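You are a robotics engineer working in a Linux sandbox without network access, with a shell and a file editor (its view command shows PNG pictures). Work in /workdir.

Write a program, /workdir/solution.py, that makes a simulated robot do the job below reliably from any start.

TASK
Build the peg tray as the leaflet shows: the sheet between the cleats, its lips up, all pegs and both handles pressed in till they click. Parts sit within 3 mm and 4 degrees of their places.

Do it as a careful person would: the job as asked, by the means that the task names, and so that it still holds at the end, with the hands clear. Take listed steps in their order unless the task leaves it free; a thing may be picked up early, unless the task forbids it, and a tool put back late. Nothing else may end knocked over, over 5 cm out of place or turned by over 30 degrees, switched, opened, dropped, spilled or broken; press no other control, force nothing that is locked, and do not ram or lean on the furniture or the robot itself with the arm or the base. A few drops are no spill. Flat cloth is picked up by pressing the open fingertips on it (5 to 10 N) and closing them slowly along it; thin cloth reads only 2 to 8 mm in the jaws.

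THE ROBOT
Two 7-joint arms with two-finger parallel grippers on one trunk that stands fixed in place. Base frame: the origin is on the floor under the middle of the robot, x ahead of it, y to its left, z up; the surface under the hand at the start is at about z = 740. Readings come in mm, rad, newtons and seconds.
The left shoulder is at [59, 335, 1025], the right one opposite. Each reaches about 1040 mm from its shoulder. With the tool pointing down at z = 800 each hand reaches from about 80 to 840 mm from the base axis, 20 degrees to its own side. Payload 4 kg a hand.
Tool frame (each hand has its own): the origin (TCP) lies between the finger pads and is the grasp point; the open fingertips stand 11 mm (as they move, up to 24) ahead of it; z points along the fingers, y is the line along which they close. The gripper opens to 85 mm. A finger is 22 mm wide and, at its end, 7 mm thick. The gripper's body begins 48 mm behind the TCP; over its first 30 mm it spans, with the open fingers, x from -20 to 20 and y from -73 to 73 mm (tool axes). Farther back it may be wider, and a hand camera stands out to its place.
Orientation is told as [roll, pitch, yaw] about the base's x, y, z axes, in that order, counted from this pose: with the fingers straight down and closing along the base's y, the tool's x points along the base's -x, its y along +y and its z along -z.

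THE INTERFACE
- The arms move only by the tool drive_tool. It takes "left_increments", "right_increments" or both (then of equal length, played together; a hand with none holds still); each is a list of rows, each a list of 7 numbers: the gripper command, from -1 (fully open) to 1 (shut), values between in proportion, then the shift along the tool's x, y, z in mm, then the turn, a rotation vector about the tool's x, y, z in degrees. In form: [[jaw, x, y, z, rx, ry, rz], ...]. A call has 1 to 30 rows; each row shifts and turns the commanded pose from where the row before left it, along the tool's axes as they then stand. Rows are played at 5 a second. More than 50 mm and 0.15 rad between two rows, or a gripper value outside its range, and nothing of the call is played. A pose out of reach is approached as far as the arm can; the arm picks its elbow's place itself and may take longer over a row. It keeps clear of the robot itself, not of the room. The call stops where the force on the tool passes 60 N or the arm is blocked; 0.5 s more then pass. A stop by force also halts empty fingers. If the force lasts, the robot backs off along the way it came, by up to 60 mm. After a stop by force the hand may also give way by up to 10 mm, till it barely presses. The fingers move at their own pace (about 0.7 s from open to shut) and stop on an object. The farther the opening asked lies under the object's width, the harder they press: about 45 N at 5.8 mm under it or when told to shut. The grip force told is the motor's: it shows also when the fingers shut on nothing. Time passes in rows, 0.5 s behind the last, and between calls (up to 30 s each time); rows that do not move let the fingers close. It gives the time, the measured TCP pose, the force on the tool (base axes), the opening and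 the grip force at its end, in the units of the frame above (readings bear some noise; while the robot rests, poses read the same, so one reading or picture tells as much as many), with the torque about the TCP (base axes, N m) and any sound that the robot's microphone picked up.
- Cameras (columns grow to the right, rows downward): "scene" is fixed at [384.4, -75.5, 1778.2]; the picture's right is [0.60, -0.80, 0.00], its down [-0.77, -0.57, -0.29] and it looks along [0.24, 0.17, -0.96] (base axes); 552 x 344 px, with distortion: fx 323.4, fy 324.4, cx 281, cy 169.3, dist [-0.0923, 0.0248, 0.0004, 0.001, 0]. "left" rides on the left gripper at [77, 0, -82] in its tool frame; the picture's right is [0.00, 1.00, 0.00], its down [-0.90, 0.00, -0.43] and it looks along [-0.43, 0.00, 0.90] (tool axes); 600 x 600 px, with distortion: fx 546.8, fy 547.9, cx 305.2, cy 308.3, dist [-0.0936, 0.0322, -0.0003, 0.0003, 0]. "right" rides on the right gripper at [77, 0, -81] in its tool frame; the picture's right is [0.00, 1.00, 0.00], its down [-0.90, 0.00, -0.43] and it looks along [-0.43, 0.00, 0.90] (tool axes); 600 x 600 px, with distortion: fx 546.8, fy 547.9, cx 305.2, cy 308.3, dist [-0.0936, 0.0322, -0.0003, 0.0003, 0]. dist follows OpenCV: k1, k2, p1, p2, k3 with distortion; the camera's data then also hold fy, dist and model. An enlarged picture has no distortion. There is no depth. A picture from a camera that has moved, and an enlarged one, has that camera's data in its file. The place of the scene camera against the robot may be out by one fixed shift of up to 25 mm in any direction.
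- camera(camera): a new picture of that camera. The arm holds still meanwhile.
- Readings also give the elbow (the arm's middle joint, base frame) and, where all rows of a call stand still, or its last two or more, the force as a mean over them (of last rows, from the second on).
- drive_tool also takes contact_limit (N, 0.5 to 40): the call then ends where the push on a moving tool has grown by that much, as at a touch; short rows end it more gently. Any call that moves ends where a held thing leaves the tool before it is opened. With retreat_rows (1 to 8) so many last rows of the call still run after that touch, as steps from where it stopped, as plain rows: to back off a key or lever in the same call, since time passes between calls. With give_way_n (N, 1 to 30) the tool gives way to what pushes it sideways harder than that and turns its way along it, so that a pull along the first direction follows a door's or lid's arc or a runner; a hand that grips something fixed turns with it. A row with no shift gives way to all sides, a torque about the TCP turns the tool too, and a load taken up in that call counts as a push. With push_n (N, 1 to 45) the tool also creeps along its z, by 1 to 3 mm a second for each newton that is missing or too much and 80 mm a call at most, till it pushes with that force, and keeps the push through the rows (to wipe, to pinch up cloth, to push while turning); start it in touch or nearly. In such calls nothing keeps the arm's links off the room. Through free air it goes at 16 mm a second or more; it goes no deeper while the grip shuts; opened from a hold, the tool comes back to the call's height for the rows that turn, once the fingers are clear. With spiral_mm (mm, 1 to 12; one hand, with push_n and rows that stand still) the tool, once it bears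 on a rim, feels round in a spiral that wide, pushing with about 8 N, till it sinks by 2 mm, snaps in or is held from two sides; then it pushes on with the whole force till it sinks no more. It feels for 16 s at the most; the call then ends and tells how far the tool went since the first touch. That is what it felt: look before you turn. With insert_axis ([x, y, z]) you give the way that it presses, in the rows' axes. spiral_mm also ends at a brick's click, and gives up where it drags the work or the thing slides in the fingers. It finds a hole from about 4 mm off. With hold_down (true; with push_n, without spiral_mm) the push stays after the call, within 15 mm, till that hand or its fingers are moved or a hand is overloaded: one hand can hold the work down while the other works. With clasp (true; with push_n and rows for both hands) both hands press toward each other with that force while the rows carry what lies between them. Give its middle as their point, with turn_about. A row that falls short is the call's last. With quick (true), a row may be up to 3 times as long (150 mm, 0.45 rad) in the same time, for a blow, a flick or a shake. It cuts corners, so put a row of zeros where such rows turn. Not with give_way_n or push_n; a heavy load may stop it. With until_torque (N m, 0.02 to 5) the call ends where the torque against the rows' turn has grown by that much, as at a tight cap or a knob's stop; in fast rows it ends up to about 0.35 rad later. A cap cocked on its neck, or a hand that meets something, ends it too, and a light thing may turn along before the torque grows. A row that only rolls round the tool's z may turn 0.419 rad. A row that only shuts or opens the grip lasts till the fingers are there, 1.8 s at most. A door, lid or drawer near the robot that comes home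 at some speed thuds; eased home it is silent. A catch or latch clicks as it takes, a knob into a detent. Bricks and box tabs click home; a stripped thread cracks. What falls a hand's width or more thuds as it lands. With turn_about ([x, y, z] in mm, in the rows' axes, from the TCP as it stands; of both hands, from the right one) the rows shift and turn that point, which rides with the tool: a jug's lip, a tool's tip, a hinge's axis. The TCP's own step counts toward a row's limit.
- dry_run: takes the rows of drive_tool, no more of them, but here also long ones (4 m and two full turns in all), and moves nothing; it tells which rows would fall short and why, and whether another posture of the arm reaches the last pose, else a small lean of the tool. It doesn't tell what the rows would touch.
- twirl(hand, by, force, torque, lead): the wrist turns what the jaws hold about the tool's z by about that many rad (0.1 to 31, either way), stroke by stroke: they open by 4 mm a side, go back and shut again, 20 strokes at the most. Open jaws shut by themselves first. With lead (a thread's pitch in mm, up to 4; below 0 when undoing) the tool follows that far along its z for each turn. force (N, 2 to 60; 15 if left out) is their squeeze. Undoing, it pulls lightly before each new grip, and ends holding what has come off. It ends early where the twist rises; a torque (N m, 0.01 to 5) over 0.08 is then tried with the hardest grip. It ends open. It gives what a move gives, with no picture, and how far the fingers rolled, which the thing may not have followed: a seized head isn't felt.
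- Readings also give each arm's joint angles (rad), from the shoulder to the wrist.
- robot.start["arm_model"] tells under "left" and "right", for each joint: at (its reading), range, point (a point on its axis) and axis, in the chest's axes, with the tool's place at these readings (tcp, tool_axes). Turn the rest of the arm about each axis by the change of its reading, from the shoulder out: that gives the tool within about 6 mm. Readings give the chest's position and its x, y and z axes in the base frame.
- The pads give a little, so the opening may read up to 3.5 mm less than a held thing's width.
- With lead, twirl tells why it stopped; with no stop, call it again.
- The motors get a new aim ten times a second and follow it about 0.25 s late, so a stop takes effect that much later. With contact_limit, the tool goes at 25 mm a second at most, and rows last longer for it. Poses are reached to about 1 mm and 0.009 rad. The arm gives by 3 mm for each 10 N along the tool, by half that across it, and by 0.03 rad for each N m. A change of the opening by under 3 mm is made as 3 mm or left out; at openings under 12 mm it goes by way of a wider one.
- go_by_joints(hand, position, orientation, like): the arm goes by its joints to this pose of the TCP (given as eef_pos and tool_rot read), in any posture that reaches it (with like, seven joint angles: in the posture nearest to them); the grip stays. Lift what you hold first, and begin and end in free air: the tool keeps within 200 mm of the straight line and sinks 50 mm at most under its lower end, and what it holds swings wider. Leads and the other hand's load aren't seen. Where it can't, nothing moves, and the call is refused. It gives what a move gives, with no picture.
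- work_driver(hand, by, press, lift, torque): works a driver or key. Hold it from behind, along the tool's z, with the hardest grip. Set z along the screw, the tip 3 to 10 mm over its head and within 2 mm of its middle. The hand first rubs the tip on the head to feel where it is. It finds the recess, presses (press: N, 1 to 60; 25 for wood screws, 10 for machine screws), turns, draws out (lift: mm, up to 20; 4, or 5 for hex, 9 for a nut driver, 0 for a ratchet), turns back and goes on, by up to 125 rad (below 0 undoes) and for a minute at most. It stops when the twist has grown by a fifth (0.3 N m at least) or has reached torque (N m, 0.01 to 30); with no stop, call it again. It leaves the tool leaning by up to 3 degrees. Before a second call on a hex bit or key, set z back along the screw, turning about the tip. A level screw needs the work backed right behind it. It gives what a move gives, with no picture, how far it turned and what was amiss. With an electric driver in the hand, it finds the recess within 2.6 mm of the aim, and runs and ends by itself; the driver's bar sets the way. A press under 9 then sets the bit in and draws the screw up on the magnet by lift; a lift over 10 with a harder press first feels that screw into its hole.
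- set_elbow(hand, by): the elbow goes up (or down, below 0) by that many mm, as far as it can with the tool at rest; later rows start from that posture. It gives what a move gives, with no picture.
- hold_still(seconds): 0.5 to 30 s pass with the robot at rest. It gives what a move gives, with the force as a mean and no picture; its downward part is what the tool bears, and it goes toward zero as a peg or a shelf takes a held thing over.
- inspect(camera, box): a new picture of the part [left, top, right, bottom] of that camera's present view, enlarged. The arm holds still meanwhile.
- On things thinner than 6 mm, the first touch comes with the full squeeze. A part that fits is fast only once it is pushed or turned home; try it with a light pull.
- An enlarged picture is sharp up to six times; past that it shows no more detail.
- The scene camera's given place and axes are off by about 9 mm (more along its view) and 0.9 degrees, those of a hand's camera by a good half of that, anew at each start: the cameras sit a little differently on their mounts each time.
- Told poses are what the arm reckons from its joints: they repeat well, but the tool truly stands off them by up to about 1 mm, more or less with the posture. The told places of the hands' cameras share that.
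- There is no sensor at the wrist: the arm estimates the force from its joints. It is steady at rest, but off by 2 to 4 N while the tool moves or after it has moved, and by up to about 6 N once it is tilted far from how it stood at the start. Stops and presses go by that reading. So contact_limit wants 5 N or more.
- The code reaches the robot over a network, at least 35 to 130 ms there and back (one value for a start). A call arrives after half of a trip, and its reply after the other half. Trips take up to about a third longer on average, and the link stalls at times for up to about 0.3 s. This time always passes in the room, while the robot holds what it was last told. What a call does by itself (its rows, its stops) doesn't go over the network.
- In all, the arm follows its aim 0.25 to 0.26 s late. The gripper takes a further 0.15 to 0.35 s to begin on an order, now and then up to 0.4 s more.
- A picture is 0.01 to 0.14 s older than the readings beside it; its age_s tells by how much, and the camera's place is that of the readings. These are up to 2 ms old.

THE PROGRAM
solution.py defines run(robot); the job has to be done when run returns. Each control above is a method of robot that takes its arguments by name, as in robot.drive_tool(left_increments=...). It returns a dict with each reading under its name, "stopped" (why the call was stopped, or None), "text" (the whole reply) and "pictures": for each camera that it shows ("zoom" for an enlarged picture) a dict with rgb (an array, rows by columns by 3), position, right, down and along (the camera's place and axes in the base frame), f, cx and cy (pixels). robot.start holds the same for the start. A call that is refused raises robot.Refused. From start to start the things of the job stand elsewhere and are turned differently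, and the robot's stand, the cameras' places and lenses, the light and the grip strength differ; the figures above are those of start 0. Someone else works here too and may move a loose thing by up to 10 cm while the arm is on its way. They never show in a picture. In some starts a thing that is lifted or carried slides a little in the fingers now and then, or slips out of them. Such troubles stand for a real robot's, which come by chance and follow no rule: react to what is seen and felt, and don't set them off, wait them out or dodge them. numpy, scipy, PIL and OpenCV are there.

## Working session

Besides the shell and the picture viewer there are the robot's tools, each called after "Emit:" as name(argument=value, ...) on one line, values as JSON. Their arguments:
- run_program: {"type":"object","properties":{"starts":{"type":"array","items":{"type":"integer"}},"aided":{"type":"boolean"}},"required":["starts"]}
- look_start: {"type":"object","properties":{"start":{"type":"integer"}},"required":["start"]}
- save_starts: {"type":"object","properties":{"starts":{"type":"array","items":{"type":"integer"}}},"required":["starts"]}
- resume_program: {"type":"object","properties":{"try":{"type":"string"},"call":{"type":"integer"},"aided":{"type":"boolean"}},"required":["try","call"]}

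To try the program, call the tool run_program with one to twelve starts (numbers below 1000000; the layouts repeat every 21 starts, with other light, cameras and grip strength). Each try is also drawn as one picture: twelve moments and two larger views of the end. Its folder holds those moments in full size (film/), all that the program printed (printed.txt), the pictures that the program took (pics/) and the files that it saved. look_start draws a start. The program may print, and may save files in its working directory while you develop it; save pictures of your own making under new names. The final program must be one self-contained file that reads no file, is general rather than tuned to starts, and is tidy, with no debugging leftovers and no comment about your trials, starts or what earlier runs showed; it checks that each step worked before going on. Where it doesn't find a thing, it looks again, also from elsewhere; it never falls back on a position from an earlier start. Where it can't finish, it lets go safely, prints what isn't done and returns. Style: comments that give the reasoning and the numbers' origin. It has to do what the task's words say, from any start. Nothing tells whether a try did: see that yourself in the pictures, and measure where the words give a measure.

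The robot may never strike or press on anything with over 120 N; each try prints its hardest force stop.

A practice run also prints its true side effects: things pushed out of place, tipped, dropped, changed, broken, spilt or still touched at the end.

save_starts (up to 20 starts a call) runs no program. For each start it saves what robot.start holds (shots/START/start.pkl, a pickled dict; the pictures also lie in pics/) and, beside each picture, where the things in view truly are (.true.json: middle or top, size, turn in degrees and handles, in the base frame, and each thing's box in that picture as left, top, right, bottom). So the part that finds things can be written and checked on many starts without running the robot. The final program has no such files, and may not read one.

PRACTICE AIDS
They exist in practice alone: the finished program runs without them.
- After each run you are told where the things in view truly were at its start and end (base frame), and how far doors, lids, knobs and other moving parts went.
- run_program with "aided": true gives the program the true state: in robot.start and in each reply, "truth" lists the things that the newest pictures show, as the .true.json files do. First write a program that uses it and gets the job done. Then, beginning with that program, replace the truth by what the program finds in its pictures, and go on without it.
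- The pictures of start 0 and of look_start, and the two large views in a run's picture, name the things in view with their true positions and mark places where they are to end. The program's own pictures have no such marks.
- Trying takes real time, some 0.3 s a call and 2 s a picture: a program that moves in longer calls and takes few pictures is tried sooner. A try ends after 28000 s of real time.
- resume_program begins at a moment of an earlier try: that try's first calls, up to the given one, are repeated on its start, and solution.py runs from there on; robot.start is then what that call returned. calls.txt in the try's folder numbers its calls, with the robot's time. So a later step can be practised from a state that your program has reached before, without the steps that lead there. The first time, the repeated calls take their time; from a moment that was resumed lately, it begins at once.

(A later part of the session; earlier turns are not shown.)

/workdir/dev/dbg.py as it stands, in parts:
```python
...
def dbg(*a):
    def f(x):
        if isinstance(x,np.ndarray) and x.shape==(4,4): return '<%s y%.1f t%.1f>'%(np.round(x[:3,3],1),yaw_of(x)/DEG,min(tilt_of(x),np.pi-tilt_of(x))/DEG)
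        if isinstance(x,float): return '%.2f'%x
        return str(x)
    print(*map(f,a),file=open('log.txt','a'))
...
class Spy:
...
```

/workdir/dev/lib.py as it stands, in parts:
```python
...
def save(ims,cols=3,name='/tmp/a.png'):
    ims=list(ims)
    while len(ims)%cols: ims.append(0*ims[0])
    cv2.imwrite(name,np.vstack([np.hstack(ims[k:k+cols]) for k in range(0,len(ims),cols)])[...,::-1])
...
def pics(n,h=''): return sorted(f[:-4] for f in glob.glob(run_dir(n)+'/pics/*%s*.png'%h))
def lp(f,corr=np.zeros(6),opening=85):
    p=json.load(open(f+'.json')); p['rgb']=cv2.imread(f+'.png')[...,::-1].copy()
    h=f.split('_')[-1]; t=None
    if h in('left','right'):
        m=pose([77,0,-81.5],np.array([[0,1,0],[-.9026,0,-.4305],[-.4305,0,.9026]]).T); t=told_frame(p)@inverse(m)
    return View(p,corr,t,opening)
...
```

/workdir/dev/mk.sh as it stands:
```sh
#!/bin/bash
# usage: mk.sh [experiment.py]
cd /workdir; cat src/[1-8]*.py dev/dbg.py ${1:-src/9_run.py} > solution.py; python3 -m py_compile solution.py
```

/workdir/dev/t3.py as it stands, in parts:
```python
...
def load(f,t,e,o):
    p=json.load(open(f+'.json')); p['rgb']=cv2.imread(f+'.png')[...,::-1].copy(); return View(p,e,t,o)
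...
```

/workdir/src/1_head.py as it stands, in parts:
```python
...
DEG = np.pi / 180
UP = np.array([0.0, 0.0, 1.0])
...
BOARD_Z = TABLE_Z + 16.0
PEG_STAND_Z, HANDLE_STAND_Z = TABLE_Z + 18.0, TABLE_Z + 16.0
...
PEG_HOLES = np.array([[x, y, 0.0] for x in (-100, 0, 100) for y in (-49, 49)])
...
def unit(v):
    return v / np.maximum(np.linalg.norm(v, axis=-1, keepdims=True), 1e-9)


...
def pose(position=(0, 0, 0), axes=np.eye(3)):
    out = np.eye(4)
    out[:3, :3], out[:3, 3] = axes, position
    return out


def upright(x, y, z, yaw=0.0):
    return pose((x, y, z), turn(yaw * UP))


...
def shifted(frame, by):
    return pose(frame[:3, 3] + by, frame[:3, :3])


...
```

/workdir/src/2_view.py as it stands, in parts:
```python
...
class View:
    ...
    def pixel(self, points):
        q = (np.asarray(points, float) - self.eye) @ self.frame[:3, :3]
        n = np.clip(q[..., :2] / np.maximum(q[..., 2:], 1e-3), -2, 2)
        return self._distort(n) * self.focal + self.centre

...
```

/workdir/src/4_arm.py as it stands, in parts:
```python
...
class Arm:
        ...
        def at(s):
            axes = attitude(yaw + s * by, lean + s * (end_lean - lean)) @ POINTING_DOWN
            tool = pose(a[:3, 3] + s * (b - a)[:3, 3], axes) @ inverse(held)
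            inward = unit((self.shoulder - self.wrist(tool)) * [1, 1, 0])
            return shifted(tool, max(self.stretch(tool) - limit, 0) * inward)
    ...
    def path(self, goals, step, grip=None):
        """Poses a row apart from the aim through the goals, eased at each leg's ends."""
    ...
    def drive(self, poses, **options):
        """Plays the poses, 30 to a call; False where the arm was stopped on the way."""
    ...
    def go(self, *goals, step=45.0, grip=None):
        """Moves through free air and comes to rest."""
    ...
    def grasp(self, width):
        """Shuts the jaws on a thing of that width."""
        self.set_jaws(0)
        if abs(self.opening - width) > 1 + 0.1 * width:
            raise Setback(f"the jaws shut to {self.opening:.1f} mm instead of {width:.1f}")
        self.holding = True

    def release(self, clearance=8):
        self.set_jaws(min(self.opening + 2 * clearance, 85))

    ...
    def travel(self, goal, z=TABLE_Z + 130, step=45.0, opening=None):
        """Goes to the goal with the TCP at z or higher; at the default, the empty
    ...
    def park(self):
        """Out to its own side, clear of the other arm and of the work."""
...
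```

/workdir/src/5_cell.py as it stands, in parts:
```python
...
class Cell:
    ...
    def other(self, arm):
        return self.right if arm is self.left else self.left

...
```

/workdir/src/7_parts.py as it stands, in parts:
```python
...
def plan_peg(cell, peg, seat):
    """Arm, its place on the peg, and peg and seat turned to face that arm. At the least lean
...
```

```bash
cd /workdir; cut -c1-250 runs/022_start27/log.txt | sed -n 1,60p; ls runs/022_start27/pics/*.png | xargs -n1 basename | tr '\n' ' '
```

```text
calibrated right [3.4  1.46 1.02] [-0.06 -0.61  0.12] slip 0.71 rms 0.07 [10, 10, 9, 10, 5] <[679.6 172.8 756. ] y145.0 t0.0>
calibrated left [-1.16 -2.82  0.1 ] [-0.05 -0.04 -0.32] slip 0.83 rms 0.06 [10, 9, 9, 10, 5] <[679.5 173.4 756. ] y145.2 t0.0>
sheet <[732.8 570.7 740. ] y10.1 t0.0> plan left <[-4.1 94.  27.6] y-0.0 t10.0> 3.14
   felt l 82.50 <[711.7 663.  767.7] y9.8 t9.8> aim-err [0. 0. 0.] F [-1.0, -1.3, 1.5] o 24.80 ["stopped in row 9 (left hand): the force on the tool changed by as much as was asked; the commanded pose now lies on the row's line, as far along as the t
depth [-0.57  0.44  0.15]
   lifted 55 25.7 l 87.00 <[712.  663.2 823.4] y9.8 t9.9> aim-err [ 0.15  0.1  -0.15] F [0.3, 1.0, -4.8] o 2.30 
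      NOTE [45 drive_tool 88.7] stopped in row 6 (left hand): the held thing left the tool; the commanded pose is now the measured one
   STOPPED l 88.70 <[628.3 627.  823.8] y10.0 t10.1> aim-err [0. 0. 0.] F [1.2, 0.0, -0.1] o 0.00 ['stopped in row 6 (left hand): the held thing left the tool; the commanded pose is now the measured one']
SETBACK sheet the left arm was stopped: stopped in row 6 (left hand): the held thing left the tool; the commanded pose is now the measured one 45
      MOVED [46] facing sheet [732. 572. 749.] [688. 553. 749.] -170.00
sheet <[688.7 552.5 740. ] y10.1 t0.0> plan left <[ 0. 94. 26.] y-0.0 t0.0> 3.14
   felt l 113.90 <[672.4 645.  766. ] y9.8 t0.2> aim-err [0. 0. 0.] F [-0.5, 1.2, 0.2] o 25.50 ["stopped in row 8 (left hand): the force on the tool changed by as much as was asked; the commanded pose now lies on the row's line, as far along as the t
depth [ 0.07 -0.1   0.  ]
      NOTE [68 drive_tool 117.7] stopped in row 6 (left hand): the held thing left the tool; the commanded pose is now the measured one
   STOPPED l 117.70 <[672.8 645.2 812.9] y9.8 t0.3> aim-err [0. 0. 0.] F [0.2, -1.1, -1.8] o 0.00 ['stopped in row 6 (left hand): the held thing left the tool; the commanded pose is now the measured one']
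SETBACK sheet the left arm was stopped: stopped in row 6 (left hand): the held thing left the tool; the commanded pose is now the measured one 68
sheet <[689.3 551.  740. ] y9.8 t0.0> plan left <[ 0. 94. 26.] y-0.0 t0.0> 3.14
   felt l 142.60 <[673.  643.2 765.9] y9.8 t0.1> aim-err [0. 0. 0.] F [0.6, -0.5, 2.5] o 25.30 ["stopped in row 7 (left hand): the force on the tool changed by as much as was asked; the commanded pose now lies on the row's line, as far along as the t
depth [-0.33 -0.42 -0.1 ]
   lifted 55 25.2 l 147.10 <[672.9 643.6 821.7] y9.7 t0.3> aim-err [-0.05  0.2  -0.1 ] F [-0.2, -0.2, -4.2] o 2.30 
sheet in board <[-2.1  0.6 13. ] y0.2 t0.2> droop 2.08 slid <[-1.2  0.7  1.4] y0.0 t0.0> board <[-0.  -0.1 -0. ] y0.0 t0.0>
sheet in board <[0.3 0.4 7. ] y0.1 t0.0> droop 1.93 slid <[ 0.1  0.2 -0.2] y-0.0 t0.0> board <[-0.1 -0.1  0. ] y-0.0 t0.0>
is_laid <[-0.4  0.1 -1.5] y0.0 t0.5> 0.40
found <[ 605.9 -148.7  758. ] y0.3 t0.0> <[ 556.1 -148.5  758. ] y0.1 t0.0> <[ 606.1 -100.7  758. ] y2.0 t0.0> <[ 556.3 -100.5  758. ] y0.1 t0.0> <[556.5 -52.6 758. ] y5.4 t0.0> <[606.1 -52.8 758. ] y3.7 t0.0>
PEG 0 left board <[679.7 173.4 756. ] y145.1 t0.0> askew [-0.27 -0.16  0.  ]
held <[-1.4  0.  -0. ] y0.0 t0.0> 0.41
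   true-believed [ 1.08  0.47 -0.  ] tilt 0 yaw -90.00 -37.93 
held <[-0.  0. -0.] y0.0 t0.0> 0.41
hole [0.77 0.26 0.  ] 25.50
   true-believed [ 1.23 -0.07  0.47] tilt 0 yaw -66.00 -13.94 
pressed False 12.9/-0,-0,-0 10.5/-1,-0,2 10.5/-4,0,5 8.7/-2,-0,5 6.6/-3,2,6 6.5/-4,2,8 6.6/-6,3,12 6.5/-5,2,14 6.4/-4,3,16 6.5/-4,3,20 6.4/-6,3,23 6.3/-6,3,26 at <[1.5 0.3 6.3] y-0.2 t1.8>
      NOTE [170 drive_tool 268.8] stopped in row 3 (left hand): the arm was blocked (hand on something outside); the commanded pose is now the measured one
TAMPED left <[792.9 155.4 802.4] y76.3 t10.0> False False 10.6/0,0,-0 7.5/0,-1,1 6.3/1,0,2 6.3/-2,1,6 6.2/-2,1,9 6.1/-2,2,12 5.9/-2,2,14 5.8/-3,2,17 5.8/-2,2,20 5.7/-2,2,23 5.6/-2,3,26 5.5/-0,2,28 5.4/-2,3,32 5.4/-1,2,34 6.2/-4,1,3 6.1/-3,1,5 6.1/-3,
SETBACK peg it didn't click 181
      NOTE [208 drive_tool 317.8] stopped in row 3 (left hand): the arm was blocked (hand on something outside); the commanded pose is now the measured one
TAMPED left <[792.8 155.4 802.4] y76.2 t10.0> False False 10.7/1,0,-1 7.6/1,-0,1 6.4/-0,-2,3 6.4/-2,-1,6 6.3/-2,-0,9 6.2/-2,0,11 6.1/-2,1,14 6.1/-2,0,16 5.7/-3,1,20 5.6/0,0,21 5.5/-2,1,25 5.4/-1,0,29 5.3/-1,0,32 5.2/-0,-0,33 5.9/-2,-1,4 5.9/-2,-1,7 5
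SETBACK peg it didn't click 219
DONE False 339.40
000_left.png 000_right.png 000_scene.png 005_right.png 007_right.png 010_right.png 012_right.png 015_right.png 017_right.png 020_right.png 022_right.png 026_left.png 029_left.png 031_left.png 034_left.png 036_left.png 039_left.png 041_left.png 045_left.png 059_scene.png 060_left.png 061_right.png 068_left.png 070_left.png 074_left.png 086_scene.png 087_left.png 088_right.png 095_left.png 097_left.png 101_left.png 115_right.png 119_right.png 121_right.png 129_left.png 133_right.png 137_left.png 140_left.png 149_left.png 151_left.png 158_left.png 178_left.png 214_scene.png 215_left.png 216_right.png 222_left.png 255_scene.png 256_left.png 257_right.png 
```

View /workdir/runs/022_start24/film.png

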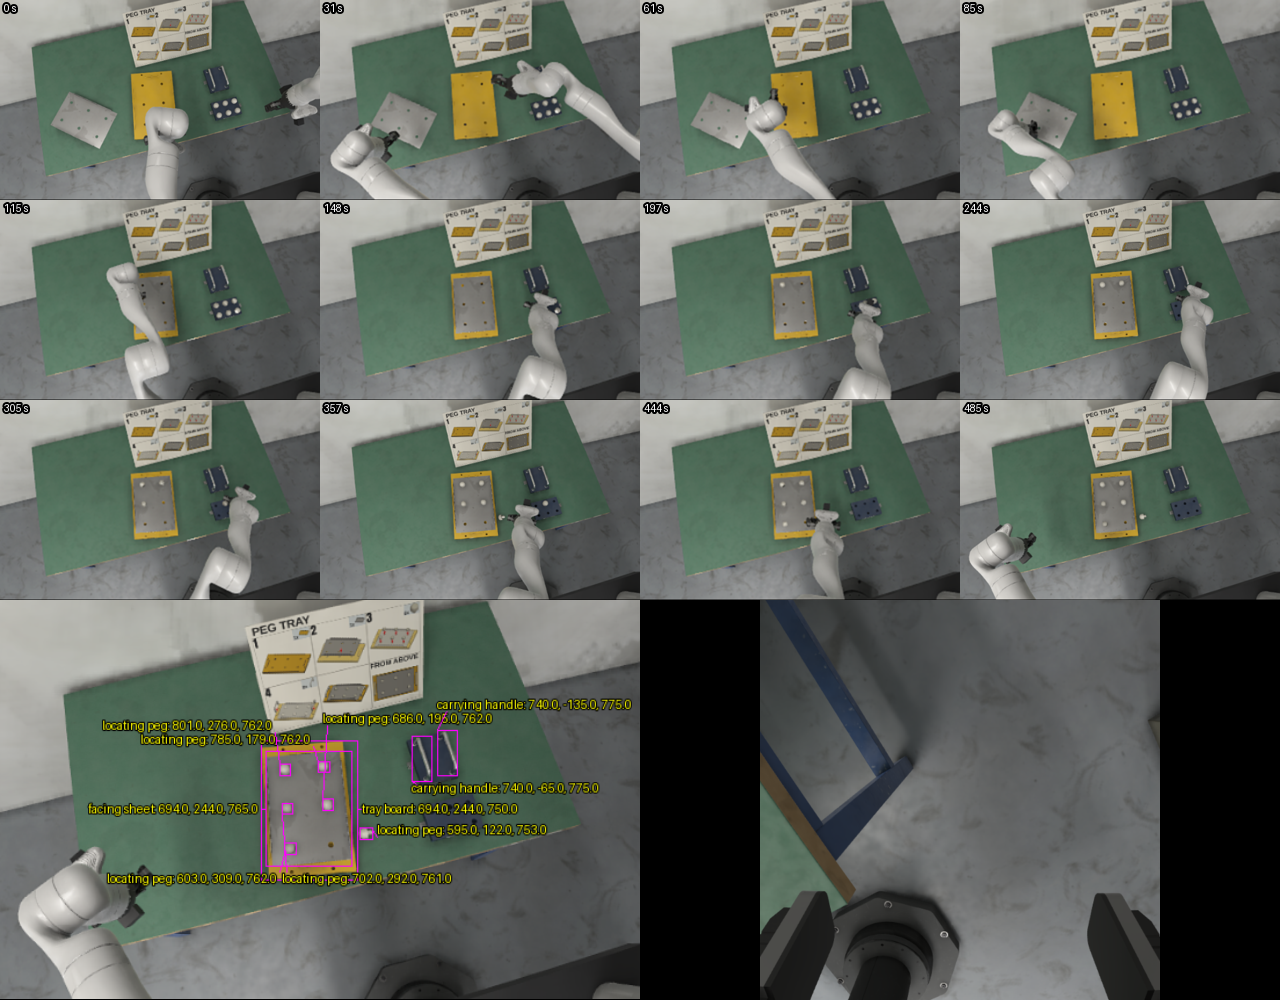

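```bash
cd /workdir; cat > /tmp/v.py <<'E'
exec(open('dev/lib.py').read())
d='runs/022_start27/pics/'
ims=[cv2.imread(d+f+'.png')[...,::-1] for f in('149_left','151_left','158_left','222_left')]
v=lp(d+'222_left'); p=v.pixel(np.array([791,156,768.])).astype(int)
c=cv2.resize(ims[3][p[1]-40:p[1]+40,p[0]-40:p[0]+40],(600,600),interpolation=cv2.INTER_CUBIC)
ims.append(c)
ims.append(cv2.imread(d+'215_left.png')[...,::-1])
save([cv2.resize(i,(500,500)) for i in ims],3)
E
python3 /tmp/v.py; sed -n 1,12p runs/022_start27/calls.txt | cut -c1-200; ls runs/022_start27 runs/022_start27/pics | head -30; cat runs/022_start27/pics/222_left.json | head -40
```

```text
1 6.6 s drive_tool
2 12.0 s drive_tool
3 12.0 s camera
4 15.7 s drive_tool
5 15.7 s camera
6 20.6 s drive_tool
7 20.6 s camera
8 23.6 s drive_tool
9 23.6 s camera
10 28.2 s drive_tool
11 28.3 s camera
12 31.5 s drive_tool
runs/022_start27:
calls.txt
film
film.png
log.txt
pics
printed.txt
solution.py
state.pkl

runs/022_start27/pics:
000_left.json
000_left.png
000_right.json
000_right.png
000_scene.json
000_scene.png
005_right.json
005_right.png
007_right.json
007_right.png
010_right.json
010_right.png
012_right.json
012_right.png
015_right.json
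015_right.png
017_right.json
017_right.png
020_right.json
{"position": [681.5, 171.7, 1195.0], "right": [-0.2517, -0.9678, 0.0021], "down": [-0.9678, 0.2517, -0.0026], "along": [0.002, -0.0027, -1.0], "f": 546.8, "cx": 305.2, "cy": 308.3, "fy": 547.9, "dist": [-0.0936, 0.0322, -0.0003, 0.0003, 0], "model": "radial", "age_s": 0.036}
```

View /tmp/a.png

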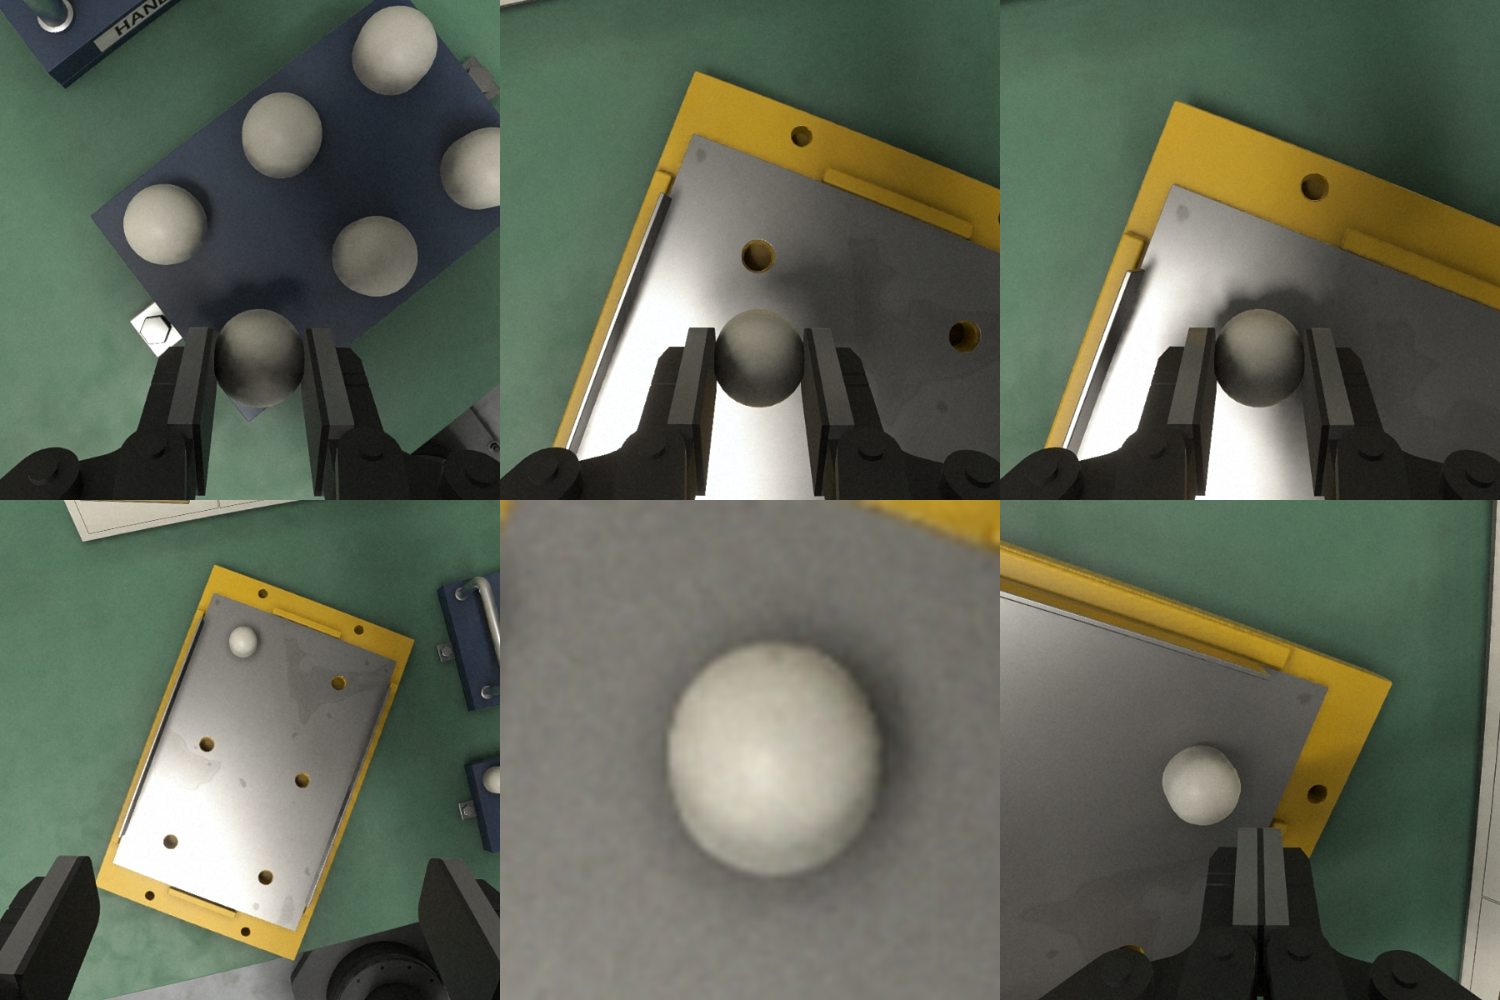

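```bash
cd /workdir; for s in 21 26 29 31 32; do echo == $s; grep -E "^(held|hole|pressed|   true-b)" runs/022_start$s/log.txt | cut -c1-230; done | head -150
```

```text
== 21
held <[ 1.5 -0.  -0. ] y-0.0 t0.0> 0.79
   true-believed [-1.33 -0.14 -0.1 ] tilt 0 yaw -90.00 -35.33 
held <[ 0.1 -0.  -0. ] y0.0 t0.0> 0.55
hole [-0.13 -0.74  0.  ] 25.60
   true-believed [-1.6  -0.3   0.18] tilt 0 yaw -76.00 -22.34 
pressed True 12.6/-1,-2,1 10.5/1,-2,3 9.3/0,-2,6 6.3/-1,-1,6 5.8/-1,-0,9 5.0/-3,0,12 4.3/-4,0,15 -0.1/-2,1,12* at <[ 1.   0.1 -0.1] y-0.1 t0.7>
held <[ 1.7 -0.  -0. ] y-0.0 t0.0> 0.78
   true-believed [-1.5 -0.  -0. ] tilt 0 yaw -90.00 -37.96 
held <[ 0. -0. -0.] y0.0 t0.0> 0.53
hole [ 0.26 -0.    0.  ] 25.20
   true-believed [-1.42  0.13 -0.28] tilt 1 yaw -75.00 -22.77 
pressed True 13.0/-0,-1,0 10.6/1,-2,2 9.0/2,-2,4 6.4/1,-1,5 5.1/-2,-0,9 4.4/-2,-1,12 0.5/-2,-0,11* at <[ 0.4 -0.1  0.5] y-0.3 t0.4>
held <[ 1.6 -0.  -0. ] y0.0 t0.0> 0.71
   true-believed [-0.95  0.5  -0.7 ] tilt 1 yaw -90.00 -38.53 
held <[ 0.1 -0.  -0. ] y-0.0 t0.0> 0.54
hole [-0.07  0.17  0.  ] 25.60
   true-believed [-1.12 -0.24 -0.2 ] tilt 1 yaw -65.00 -13.91 
pressed True 13.6/0,-0,0 11.4/2,-1,2 9.5/2,-1,4 6.4/-1,-1,4 5.8/-1,-1,7 5.2/-2,-0,10 4.3/-4,0,13 0.4/-0,-1,12* at <[0.5 0.2 0.4] y-0.1 t0.8>
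held <[ 1.5 -0.  -0. ] y-0.0 t0.0> 0.70
   true-believed [-0.6  -0.32  0.3 ] tilt 0 yaw -90.00 -41.24 
held <[-0. -0. -0.] y0.0 t0.0> 0.55
hole [ 0.49 -0.09  0.  ] 25.20
   true-believed [-0.77  0.49 -0.5 ] tilt 0 yaw -62.00 -12.76 
pressed True 13.0/-2,-0,-1 10.4/-0,-1,1 9.0/-2,-2,5 6.0/-2,-2,5 5.5/-4,-2,8 4.8/-3,-2,11 3.9/-4,-2,14 0.1/-3,-2,14* at <[ 0.9 -0.2  0.1] y-0.1 t0.6>
held <[ 1.3 -0.  -0. ] y-0.0 t0.0> 0.72
   true-believed [-1.05 -0.17  0.7 ] tilt 2 yaw -90.00 -41.49 
held <[ 0.1 -0.  -0. ] y-0.0 t0.0> 0.57
hole [0.69 0.01 0.  ] 25.20
   true-believed [-1.12 -0.49 -0.14] tilt 2 yaw -54.00 -5.78 
pressed True 12.0/-1,-1,0 10.1/1,0,2 9.3/1,0,4 8.0/1,0,6 5.5/0,-0,6 5.0/-1,-0,9 3.9/-3,1,12 -0.0/0,0,10* at <[ 0.5  0.1 -0. ] y-0.1 t0.8>
held <[ 1.4 -0.  -0. ] y0.0 t0.0> 0.85
   true-believed [-1.52  0.36 -0.  ] tilt 0 yaw -90.00 -44.21 
held <[ 0. -0. -0.] y0.0 t0.0> 0.62
hole [ 0.54 -0.15  0.  ] 25.20
   true-believed [-1.29 -0.24 -0.22] tilt 0 yaw -49.00 -3.55 
pressed True 13.3/-0,-0,1 10.8/1,0,2 9.5/2,-1,4 6.6/0,-1,3 5.9/0,-1,7 5.1/-2,-1,10 4.1/-4,-1,15 0.2/-2,-2,12* at <[ 0.6 -0.2  0.2] y-0.3 t0.7>
   true-believed [ 0.88  0.39 -0.34] tilt 2 yaw -90.00 -0.04 
   true-believed [0.14 0.89 0.24] tilt 2 yaw -110.00 -19.87 
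pressed True 10.6/-0,-1,1 7.5/-1,-0,1 4.8/-1,1,0 1.5/-0,0,1 1.2/-2,0,5 1.1/-2,0,8 1.0/-2,0,11 0.8/-4,-0,15 -0.3/-3,-0,17* at <[ 0.6 -0.8 -0.3] y0.3 t0.7>
   true-believed [ 0.8  -1.06  0.49] tilt 1 yaw -90.00 0.29 
   true-believed [ 0.05 -0.44  0.37] tilt 1 yaw -110.00 -19.90 
pressed True 10.3/1,1,3 6.9/0,-1,0 3.8/1,1,1 1.3/2,0,0 1.0/2,-0,4 0.7/-1,-2,9 0.6/-0,-1,11 0.3/-1,0,13 -0.2/-3,-1,17* at <[ 0.3  1.2 -0.2] y0.1 t0.7>
== 26
held <[-0.6 -0.  -0. ] y0.0 t0.0> 0.92
   true-believed [ 1.89 -0.86  0.3 ] tilt 0 yaw -90.00 -41.77 
held <[ 0.1  0.  -0. ] y-0.0 t0.0> 0.72
hole [-0.16 -0.52  0.  ] 24.80
   true-believed [ 1.94 -0.85 -0.18] tilt 0 yaw -73.00 -24.87 
pressed True 13.3/-1,3,0 10.7/-1,1,3 9.5/-1,1,4 6.7/-1,1,6 5.8/-3,3,9 5.0/-3,3,12 0.9/-7,1,12* at <[-0.1  0.2  0.9] y-0.2 t0.4>
held <[-0.5 -0.  -0. ] y-0.0 t0.0> 0.88
   true-believed [ 0.69 -0.86  0.2 ] tilt 1 yaw -90.00 -44.51 
held <[ 0.1 -0.  -0. ] y-0.0 t0.0> 0.78
hole [-0.96 -0.55  0.  ] 25.30
   true-believed [ 1.59  0.29 -0.52] tilt 2 yaw -60.00 -15.16 
pressed True 12.7/0,0,1 10.5/-1,2,3 8.9/-3,2,6 5.9/-3,2,7 5.4/-4,2,10 4.4/-6,2,14 0.7/-4,3,13* at <[-0.3 -0.   0.7] y0.2 t0.6>
held <[-0.7 -0.  -0. ] y-0.0 t0.0> 0.95
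   true-believed [ 1.34 -0.32  0.3 ] tilt 1 yaw -90.00 -44.45 
held <[ 0.1  0.  -0. ] y0.0 t0.0> 0.72
hole [-0.02  0.19  0.  ] 25.30
   true-believed [ 1.98 -0.5   0.09] tilt 0 yaw -67.00 -21.48 
pressed True 13.3/0,3,1 10.6/-0,2,3 9.6/-1,2,5 6.7/-2,1,5 6.2/-2,3,7 5.2/-4,3,11 4.7/-6,4,15 0.6/-3,3,12* at <[-0.1 -0.2  0.6] y0.3 t0.8>
held <[-0.6 -0.  -0. ] y-0.0 t0.0> 0.95
   true-believed [ 1.56 -0.99 -0.5 ] tilt 0 yaw -90.00 -47.19 
held <[ 0.1  0.  -0. ] y-0.0 t0.0> 0.82
hole [-0.51  0.18  0.  ] 24.80
   true-believed [ 1.56 -0.37 -0.6 ] tilt 0 yaw -56.00 -12.80 
pressed True 12.9/-1,2,0 10.9/-2,2,3 9.2/-2,2,5 6.7/-0,3,5 5.8/-3,3,9 5.3/-4,4,13 4.5/-5,3,15 0.4/-2,3,14* at <[-0.4 -0.   0.4] y0.2 t0.9>
held <[-0.8  0.  -0. ] y-0.0 t0.0> 0.80
   true-believed [ 1.43 -1.06 -0.5 ] tilt 0 yaw -90.00 -49.62 
held <[ 0.1  0.  -0. ] y-0.0 t0.0> 0.62
hole [0.51 0.77 0.  ] 25.30
   true-believed [ 2.67 -0.16  0.86] tilt 1 yaw -59.00 -18.77 SLID
pressed True 12.6/-1,2,2 10.3/-2,2,3 9.4/-2,1,4 6.4/-3,1,5 5.9/-5,2,8 5.1/-4,0,11 4.6/-5,1,14 3.8/-7,1,16 0.1/-6,2,16* at <[-0.3 -0.1  0.1] y-0.1 t0.9>
held <[-0.4  0.  -0. ] y-0.0 t0.0> 0.85
   true-believed [ 1.28 -0.98 -0.4 ] tilt 0 yaw -90.00 -46.90 
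held <[ 0.1  0.  -0. ] y0.0 t0.0> 0.68
hole [-0.59  0.4   0.  ] 25.30
   true-believed [ 0.81 -0.41  0.06] tilt 0 yaw -54.00 -11.24 
pressed True 13.1/-2,3,2 10.8/-2,3,3 9.6/-2,3,5 8.9/-3,2,7 6.4/-0,1,8 5.7/-2,2,11 5.2/-2,2,12 4.6/-4,3,16 0.6/-4,2,14* at <[-0.4 -0.1  0.6] y0.1 t0.8>
   true-believed [ 0.53 -1.    0.71] tilt 2 yaw -90.00 -0.19 
   true-believed [-0.41  0.11  0.39] tilt 2 yaw -1.00 88.71 
pressed True 10.8/1,-0,0 8.3/-1,1,0 4.3/1,1,0 2.0/0,1,1 1.4/-2,2,5 1.3/-3,2,8 1.2/-3,2,10 1.1/-3,2,13 0.7/-3,0,15 0.2/-3,3,17* at <[ 0.3 -0.7  0.2] y0.2 t0.7>
   true-believed [-0.38  0.46 -0.06] tilt 0 yaw -90.00 0.10 
   true-believed [-0.09  0.17  0.24] tilt 1 yaw -2.00 88.28 
pressed True 11.0/-0,1,-2 7.8/-1,0,-2 4.3/-1,0,-2 1.9/-0,0,-2 1.3/-1,0,3 1.3/-2,-1,6 1.2/-1,-1,10 1.1/-2,-2,14 -0.1/-1,-2,16* at <[ 0.8 -0.7 -0.1] y-0.2 t0.4>
== 29
held <[-0. -0. -0.] y-0.0 t0.0> 0.71
   true-believed [-0.09  0.43  0.3 ] tilt 0 yaw -89.00 -38.66 
held <[ 0. -0. -0.] y-0.0 t0.0> 0.64
hole [-0.06  0.41  0.  ] 25.60
   true-believed [-0.14  0.31 -0.07] tilt 0 yaw -62.00 -11.05 
pressed True 12.9/-1,1,3 10.7/-0,0,5 9.7/2,0,7 8.6/0,-0,9 5.8/-2,-2,9 5.3/-4,-1,12 5.1/-4,-1,14 4.4/-5,-0,17 4.0/-4,-1,18 0.1/-1,-1,18* at <[ 0.6 -0.5  0.1] y-0.1 t1.0>
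held <[-0.2 -0.  -0. ] y0.0 t0.0> 0.63
   true-believed [0.15 0.3  0.9 ] tilt 2 yaw -90.00 -36.25 
held <[ 0.1 -0.  -0. ] y-0.0 t0.0> 0.56
hole [-0.18 -0.19  0.  ] 25.60
   true-believed [-0.39  0.05  0.64] tilt 2 yaw -71.00 -17.42 
pressed True 12.0/0,-1,4 9.9/0,-1,5 8.7/-1,-0,7 5.8/-2,-1,8 5.3/-5,-0,11 4.8/-6,1,12 4.3/-5,2,15 3.5/-4,1,16 -0.2/-4,3,14* at <[ 0.4 -0.1 -0.2] y0.4 t0.7>
held <[-0. -0. -0.] y0.0 t0.0> 0.65
   true-believed [-0.04  0.71  0.3 ] tilt 0 yaw -90.00 -41.60 
held <[ 0.1 -0.  -0. ] y-0.0 t0.0> 0.55
hole [-0.79  0.04  0.  ] 25.20
   true-believed [ 0.18  0.32 -0.02] tilt 0 yaw -57.00 -9.21 
pressed True 12.5/-1,1,4 10.2/3,-1,4 9.5/0,-2,6 6.0/-1,-1,7 5.7/-1,0,10 4.8/-2,-0,13 4.3/-3,0,17 -0.1/-3,1,14* at <[ 0.5 -0.2 -0.1] y0.2 t0.6>
held <[-1. -0. -0.] y0.0 t0.0> 0.64
   true-believed [0.11 0.01 0.4 ] tilt 3 yaw -89.00 -39.13 SLID
held <[ 0.1 -0.  -0. ] y-0.0 t0.0> 0.55
hole [-0.14 -0.29  0.  ] 25.60
   true-believed [-0.17  0.15  0.98] tilt 2 yaw -67.00 -17.69 
pressed True 13.4/-1,-1,3 10.5/-1,3,5 9.5/-1,3,5 8.0/-0,2,9 4.9/-2,1,10 4.5/-3,1,12 3.8/-4,1,15 3.1/-5,2,19 -0.2/-3,-1,16* at <[ 0.3 -0.1 -0.2] y-0.5 t1.1>
held <[-0.4 -0.  -0. ] y0.0 t0.0> 0.65
   true-believed [-0.13 -0.3  -0.21] tilt 0 yaw -90.00 -44.29 
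held <[ 0. -0. -0.] y0.0 t0.0> 0.55
hole [-0.56 -0.63  0.  ] 25.20
   true-believed [-0.32 -0.07  0.05] tilt 0 yaw -52.00 -7.16 
pressed True 13.1/1,-1,3 10.8/-1,-1,6 9.2/-2,-2,9 6.3/-0,-1,8 5.7/-4,-2,12 4.9/-5,0,15 4.0/-7,1,20 0.1/-4,2,15* at <[ 0.1 -0.1  0.1] y0.4 t0.8>
held <[-0.2 -0.  -0. ] y0.0 t0.0> 0.68
   true-believed [ 0.02  0.08 -0.5 ] tilt 0 yaw -90.00 -41.79 
held <[ 0. -0. -0.] y0.0 t0.0> 0.50
hole [-0.15 -1.07  0.  ] 25.20
   true-believed [ 0.1   0.3  -0.08] tilt 0 yaw -65.00 -16.81 
pressed True 13.0/-2,0,2 10.5/-1,-0,4 9.3/-1,2,8 6.2/-1,-1,10 5.2/-2,1,13 4.7/-4,0,15 3.8/-5,0,18 -0.1/-5,1,15* at <[-0.3 -0.  -0.1] y-0.2 t0.4>
   true-believed [-0.38  0.89  0.48] tilt 1 yaw -90.00 -0.02 
   true-believed [-0.64  1.26  0.48] tilt 0 yaw -22.00 68.25 
pressed True 10.4/-3,2,3 7.0/1,1,2 4.4/-0,-1,3 1.6/-2,-0,4 1.3/-3,1,7 1.2/-5,0,10 1.1/-6,0,11 0.9/-4,2,14 1.0/-5,0,16 0.9/-5,-0,18 -0.0/-1,0,20* at <[ 0.1 -1.6 -0. ] y-0.3 t1.7>
   true-believed [-1.01  1.03 -0.13] tilt 0 yaw -90.00 -0.06 
   true-believed [-0.8   0.84 -0.33] tilt 0 yaw -22.00 67.98 
pressed True 10.7/0,0,-1 7.9/1,1,-1 4.6/0,2,-1 1.7/0,1,-1 1.4/0,1,2 1.3/1,0,5 1.3/-1,-0,8 1.2/-2,-1,12 1.0/-2,-2,15 -0.1/-1,-1,16* at <[ 1.  -0.1 -0.1] y-0.2 t0.7>
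== 31
held <[ 1.3 -0.   0. ] y-0.0 t0.0> 0.88
   true-believed [-0.35 -0.13  0.4 ] tilt 1 yaw -90.00 -41.26 
held <[ 0. -0. -0.] y0.0 t0.0> 0.88
hole [ 0.37 -0.25  0.  ] 25.20
   true-believed [-0.15 -0.55 -0.45] tilt 0 yaw -75.00 -26.92 
pressed True 12.3/-0,2,-1 10.4/3,3,1 8.8/2,3,6 6.3/2,6,4 5.5/0,5,9 4.8/-1,7,11 4.0/-2,5,15 0.1/1,3,11* at <[0.8 0.4 0.1] y0.4 t1.1>
held <[ 1.6 -0.   0. ] y0.0 t0.0> 0.78
   true-believed [-0.67  0.66 -0.2 ] tilt 2 yaw -90.00 -38.59 
held <[ 0.1 -0.  -0. ] y-0.0 t0.0> 0.88
hole [ 0.64 -0.19  0.  ] 25.20
   true-believed [-0.51  0.17  0.38] tilt 3 yaw -70.00 -19.05 SLID
pressed True 12.6/-1,3,2 10.6/1,1,1 8.8/0,-0,5 6.1/-1,0,7 5.0/-2,1,11 4.2/-2,2,14 0.6/-2,4,12* at <[0.8 0.3 0.6] y-0.0 t0.6>
held <[ 1.5 -0.   0. ] y-0.0 t0.0> 1.00
   true-believed [-0.62  0.53  0.2 ] tilt 0 yaw -90.00 -44.26 
held <[ 0.1 -0.  -0. ] y0.0 t0.0> 0.88
hole [ 0.13 -0.11  0.  ] 25.20
   true-believed [-1.07  0.04 -0.12] tilt 0 yaw -68.00 -22.38 
pressed True 12.9/-0,3,-0 10.5/4,2,1 9.1/3,4,2 6.4/4,4,4 5.6/-0,5,8 4.6/-1,4,11 3.8/-3,4,14 -0.0/-2,5,10* at <[ 0.6  0.4 -0. ] y-0.2 t0.1>
held <[ 1.4 -0.   0. ] y-0.0 t0.0> 0.82
   true-believed [-0.62 -0.3   0.4 ] tilt 1 yaw -90.00 -41.53 
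```

```bash
cd /workdir; grep -B12 -A3 "SETBACK peg the hole" runs/022_start25/log.txt | cut -c1-250; cat > /tmp/v.py <<'E'
exec(open('dev/lib.py').read())
fs=[f for f in pics((22,25)) if 125<int(os.path.basename(f)[:3])<125 or True]
print([os.path.basename(f) for f in fs][:45])
E
python3 /tmp/v.py
```

```text
   felt l 84.70 <[788.6 572.9 768.1] y-1.6 t14.7> aim-err [0. 0. 0.] F [-0.5, -0.8, 0.5] o 25.10 ["stopped in row 8 (left hand): the force on the tool changed by as much as was asked; the commanded pose now lies on the row's line, as far along as the
depth [0.59 0.43 0.05]
   lifted 65 22.6 l 90.70 <[788.3 573.2 833.5] y-1.5 t14.7> aim-err [-0.2   0.2  -0.53] F [-0.4, -1.7, -3.7] o 2.60 
sheet in board <[-1.9 -0.8 12.4] y0.6 t0.2> droop -3.50 slid <[-1.7 -1.3 -0.9] y0.4 t0.1> board <[-0.   0.2 -0. ] y0.0 t0.0>
sheet in board <[ 0.5 -0.3  7.9] y-0.0 t0.0> droop -2.42 slid <[-0.  -0.2  0.3] y0.0 t0.2> board <[ 0.1  0.  -0. ] y-0.0 t0.0>
sheet in board <[ 0.  -0.1  6.2] y-0.0 t0.1> droop -1.99 slid <[ 0.   0.6 -0.6] y-0.1 t0.1> board <[ 0.   0.1 -0. ] y0.0 t0.0>
is_laid <[ 0.2 -0.3 -0.6] y-0.2 t0.2> 0.88
found <[ 604.5 -197.   758. ] y1.1 t0.0> <[ 554.5 -197.1  758. ] y0.6 t0.0> <[ 604.4 -149.2  758. ] y0.8 t0.0> <[ 554.5 -149.2  758. ] y-1.0 t0.0> <[ 554.3 -101.3  758. ] y-4.2 t0.0> <[ 604.2 -101.2  758. ] y-1.8 t0.0>
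PEG 0 left board <[668.8 129.2 756. ] y80.6 t0.0> askew [-0.22  0.09  0.  ]
held <[ 2. -0.  0.] y0.0 t0.0> 0.30
   true-believed [ 0.71 -0.21 -0.2 ] tilt 1 yaw -90.00 -38.66 
held <[ 2.1 -0.   0. ] y0.0 t0.0> 0.35
SETBACK peg the hole isn't where it was 79
PEG 0 left board <[668.7 129.2 756. ] y80.7 t0.0> askew [0.09 0.27 0.  ]
held <[ 1.9 -0.   0. ] y-0.0 t0.0> 0.28
   true-believed [1.55 0.05 0.4 ] tilt 0 yaw -90.00 -41.37 
['000_left', '000_right', '000_scene', '005_right', '007_right', '010_right', '012_right', '015_right', '017_right', '020_right', '022_right', '026_left', '029_left', '031_left', '034_left', '036_left', '039_left', '041_left', '045_left', '063_right', '068_right', '070_right', '072_right', '081_left', '085_right', '089_left', '092_left', '098_left', '100_left', '101_scene', '102_left', '103_right', '111_left', '115_left', '124_left', '126_left', '130_left', '147_left', '150_left', '159_left', '161_left', '168_left', '183_left', '187_left', '195_left']
```

```bash
cd /workdir; cat > dev/e5.py <<'E'

def run(robot):
    robot = Spy(robot); cell = Cell(robot); L, R = cell.left, cell.right
    L.park(); R.park()
    def T(name): return [t for t in robot.camera(camera='scene')['truth'] if name in t['name']]
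    all_ = T('')
    b = [t for t in all_ if 'board' in t['name']][0]; board = upright(*b['centre'][:2], BOARD_Z, b['yaw'] * DEG); cell.board = board
    pegs = sorted([np.array(t['centre']) for t in all_ if 'peg' in t['name']], key=lambda p: -p[1])
    rng = np.random.default_rng(int(abs(b['centre'][0] * 1000 + b['centre'][1])) + SEED)
    known = [p for p in pegs]
    for k, p in enumerate(pegs):
        now = [np.array(t['centre']) for t in T('peg')]
        if min(np.linalg.norm(p - q) for q in now) > 3: continue
        seat = board @ upright(*PEG_HOLES[k][:2], 2)
        arm, hold, peg, seat = plan_peg(cell, upright(*p[:2], PEG_STAND_Z), seat)
        cell.other(arm).park()
        arm.travel(shifted(peg @ hold, 30 * UP), opening=35); arm.go(peg @ hold, step=15)
        try: arm.grasp(25.6)
        except Setback: arm.release(); continue
        mode = rng.integers(4); z, step = ((63, 30), (63, 12), (25, 30), (25, 12))[mode]
        if z < 40:
            arm.go(shifted(arm.aim, 40 * UP), step=10)
        else: arm.go(shifted(arm.aim, z * UP), step=10)
        a = peg[:3, 3]; s = seat[:3, 3]
        y = rng.uniform(pegs[0][1] + 30, pegs[0][1] + 90); f = (y - a[1]) / (s[1] - a[1])
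        d = unit(s - a); at = a + f * (s - a); at[2] = PEG_STAND_Z + z
        fr = pose(at, peg[:3, :3]) @ hold
        if z < 40: arm.go(shifted(fr, -25 * d + 15 * UP), step=20)
        arm.go(shifted(fr, -25 * d), step=20)
        n = int(np.ceil(25 / step)); poses = [shifted(fr, d * (-25 + step * (i + 1))) for i in range(5 if step > 20 else 7)]
        arm.jaw = 1 - 2 * 40 / 85; arm.holding = False
        arm.drive(poses); arm.go(shifted(arm.aim, 80 * UP))
        heard = robot.hold_still(seconds=6)
        arm.park()
        after = T('peg')
        new = [t for t in after if min(np.linalg.norm(np.array(t['centre']) - q) for q in now) > 2.5]
        dbg('DROP', z, step, np.round(at), '->', [(t['centre'], t['tilt'], t['yaw']) for t in new], 'n', len(now), len(after))
E
(echo "SEED=0"; cat dev/e5.py) > /tmp/e.py; dev/mk.sh /tmp/e.py; python3 -c "
import pickle; s=pickle.load(open('shots/0/start.pkl','rb')); print(s.keys())"; cat shots/0/pics/*scene*.true.json | head -60
```

```text
dict_keys(['stopped', 'text', 'time_s', 'left_eef_pos', 'left_tool_rot', 'left_contact_force', 'left_moment', 'left_opening', 'left_grasp_force', 'left_joint angles', 'left_elbow', 'right_eef_pos', 'right_tool_rot', 'right_contact_force', 'right_moment', 'right_opening', 'right_grasp_force', 'right_joint angles', 'right_elbow', 'chest position', 'chest axes', 'pictures', 'arm_model'])
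{"time_s": 0.0, "things": [{"name": "tray board", "centre": [682.0, 187.0, 750.0], "size": [336.0, 210.0, 20.0], "yaw": -110.0, "tilt": 0, "foot_top_z": [740.0, 760.0], "box": [219, 99, 317, 209]}, {"name": "facing sheet", "centre": [685.0, 534.0, 749.0], "size": [280.0, 190.0, 18.0], "yaw": 174.0, "tilt": 0, "foot_top_z": [740.0, 758.0], "box": [155, 59, 235, 141]}, {"name": "locating peg", "centre": [555.0, -52.0, 761.0], "size": [26.0, 26.0, 33.0], "yaw": -90.0, "tilt": 0, "foot_top_z": [745.0, 778.0], "box": [295, 219, 303, 228]}, {"name": "locating peg", "centre": [555.0, -100.0, 761.0], "size": [26.0, 26.0, 33.0], "yaw": -90.0, "tilt": 0, "foot_top_z": [745.0, 778.0], "box": [308, 228, 316, 237]}, {"name": "locating peg", "centre": [555.0, -148.0, 761.0], "size": [26.0, 26.0, 33.0], "yaw": -90.0, "tilt": 0, "foot_top_z": [745.0, 778.0], "box": [320, 237, 329, 246]}, {"name": "locating peg", "centre": [605.0, -52.0, 761.0], "size": [26.0, 26.0, 33.0], "yaw": -90.0, "tilt": 0, "foot_top_z": [745.0, 778.0], "box": [304, 207, 312, 215]}, {"name": "locating peg", "centre": [605.0, -100.0, 761.0], "size": [26.0, 26.0, 33.0], "yaw": -90.0, "tilt": 0, "foot_top_z": [745.0, 778.0], "box": [316, 215, 325, 224]}, {"name": "locating peg", "centre": [605.0, -148.0, 761.0], "size": [26.0, 26.0, 33.0], "yaw": -90.0, "tilt": 0, "foot_top_z": [745.0, 778.0], "box": [329, 224, 338, 233]}, {"name": "carrying handle", "centre": [740.0, -65.0, 775.0], "size": [13.0, 113.0, 60.0], "yaw": -90.0, "tilt": 0, "foot_top_z": [745.0, 805.0], "box": [324, 164, 346, 194]}, {"name": "carrying handle", "centre": [740.0, -135.0, 775.0], "size": [13.0, 113.0, 60.0], "yaw": -90.0, "tilt": 0, "foot_top_z": [745.0, 805.0], "box": [342, 176, 365, 207]}]}
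```

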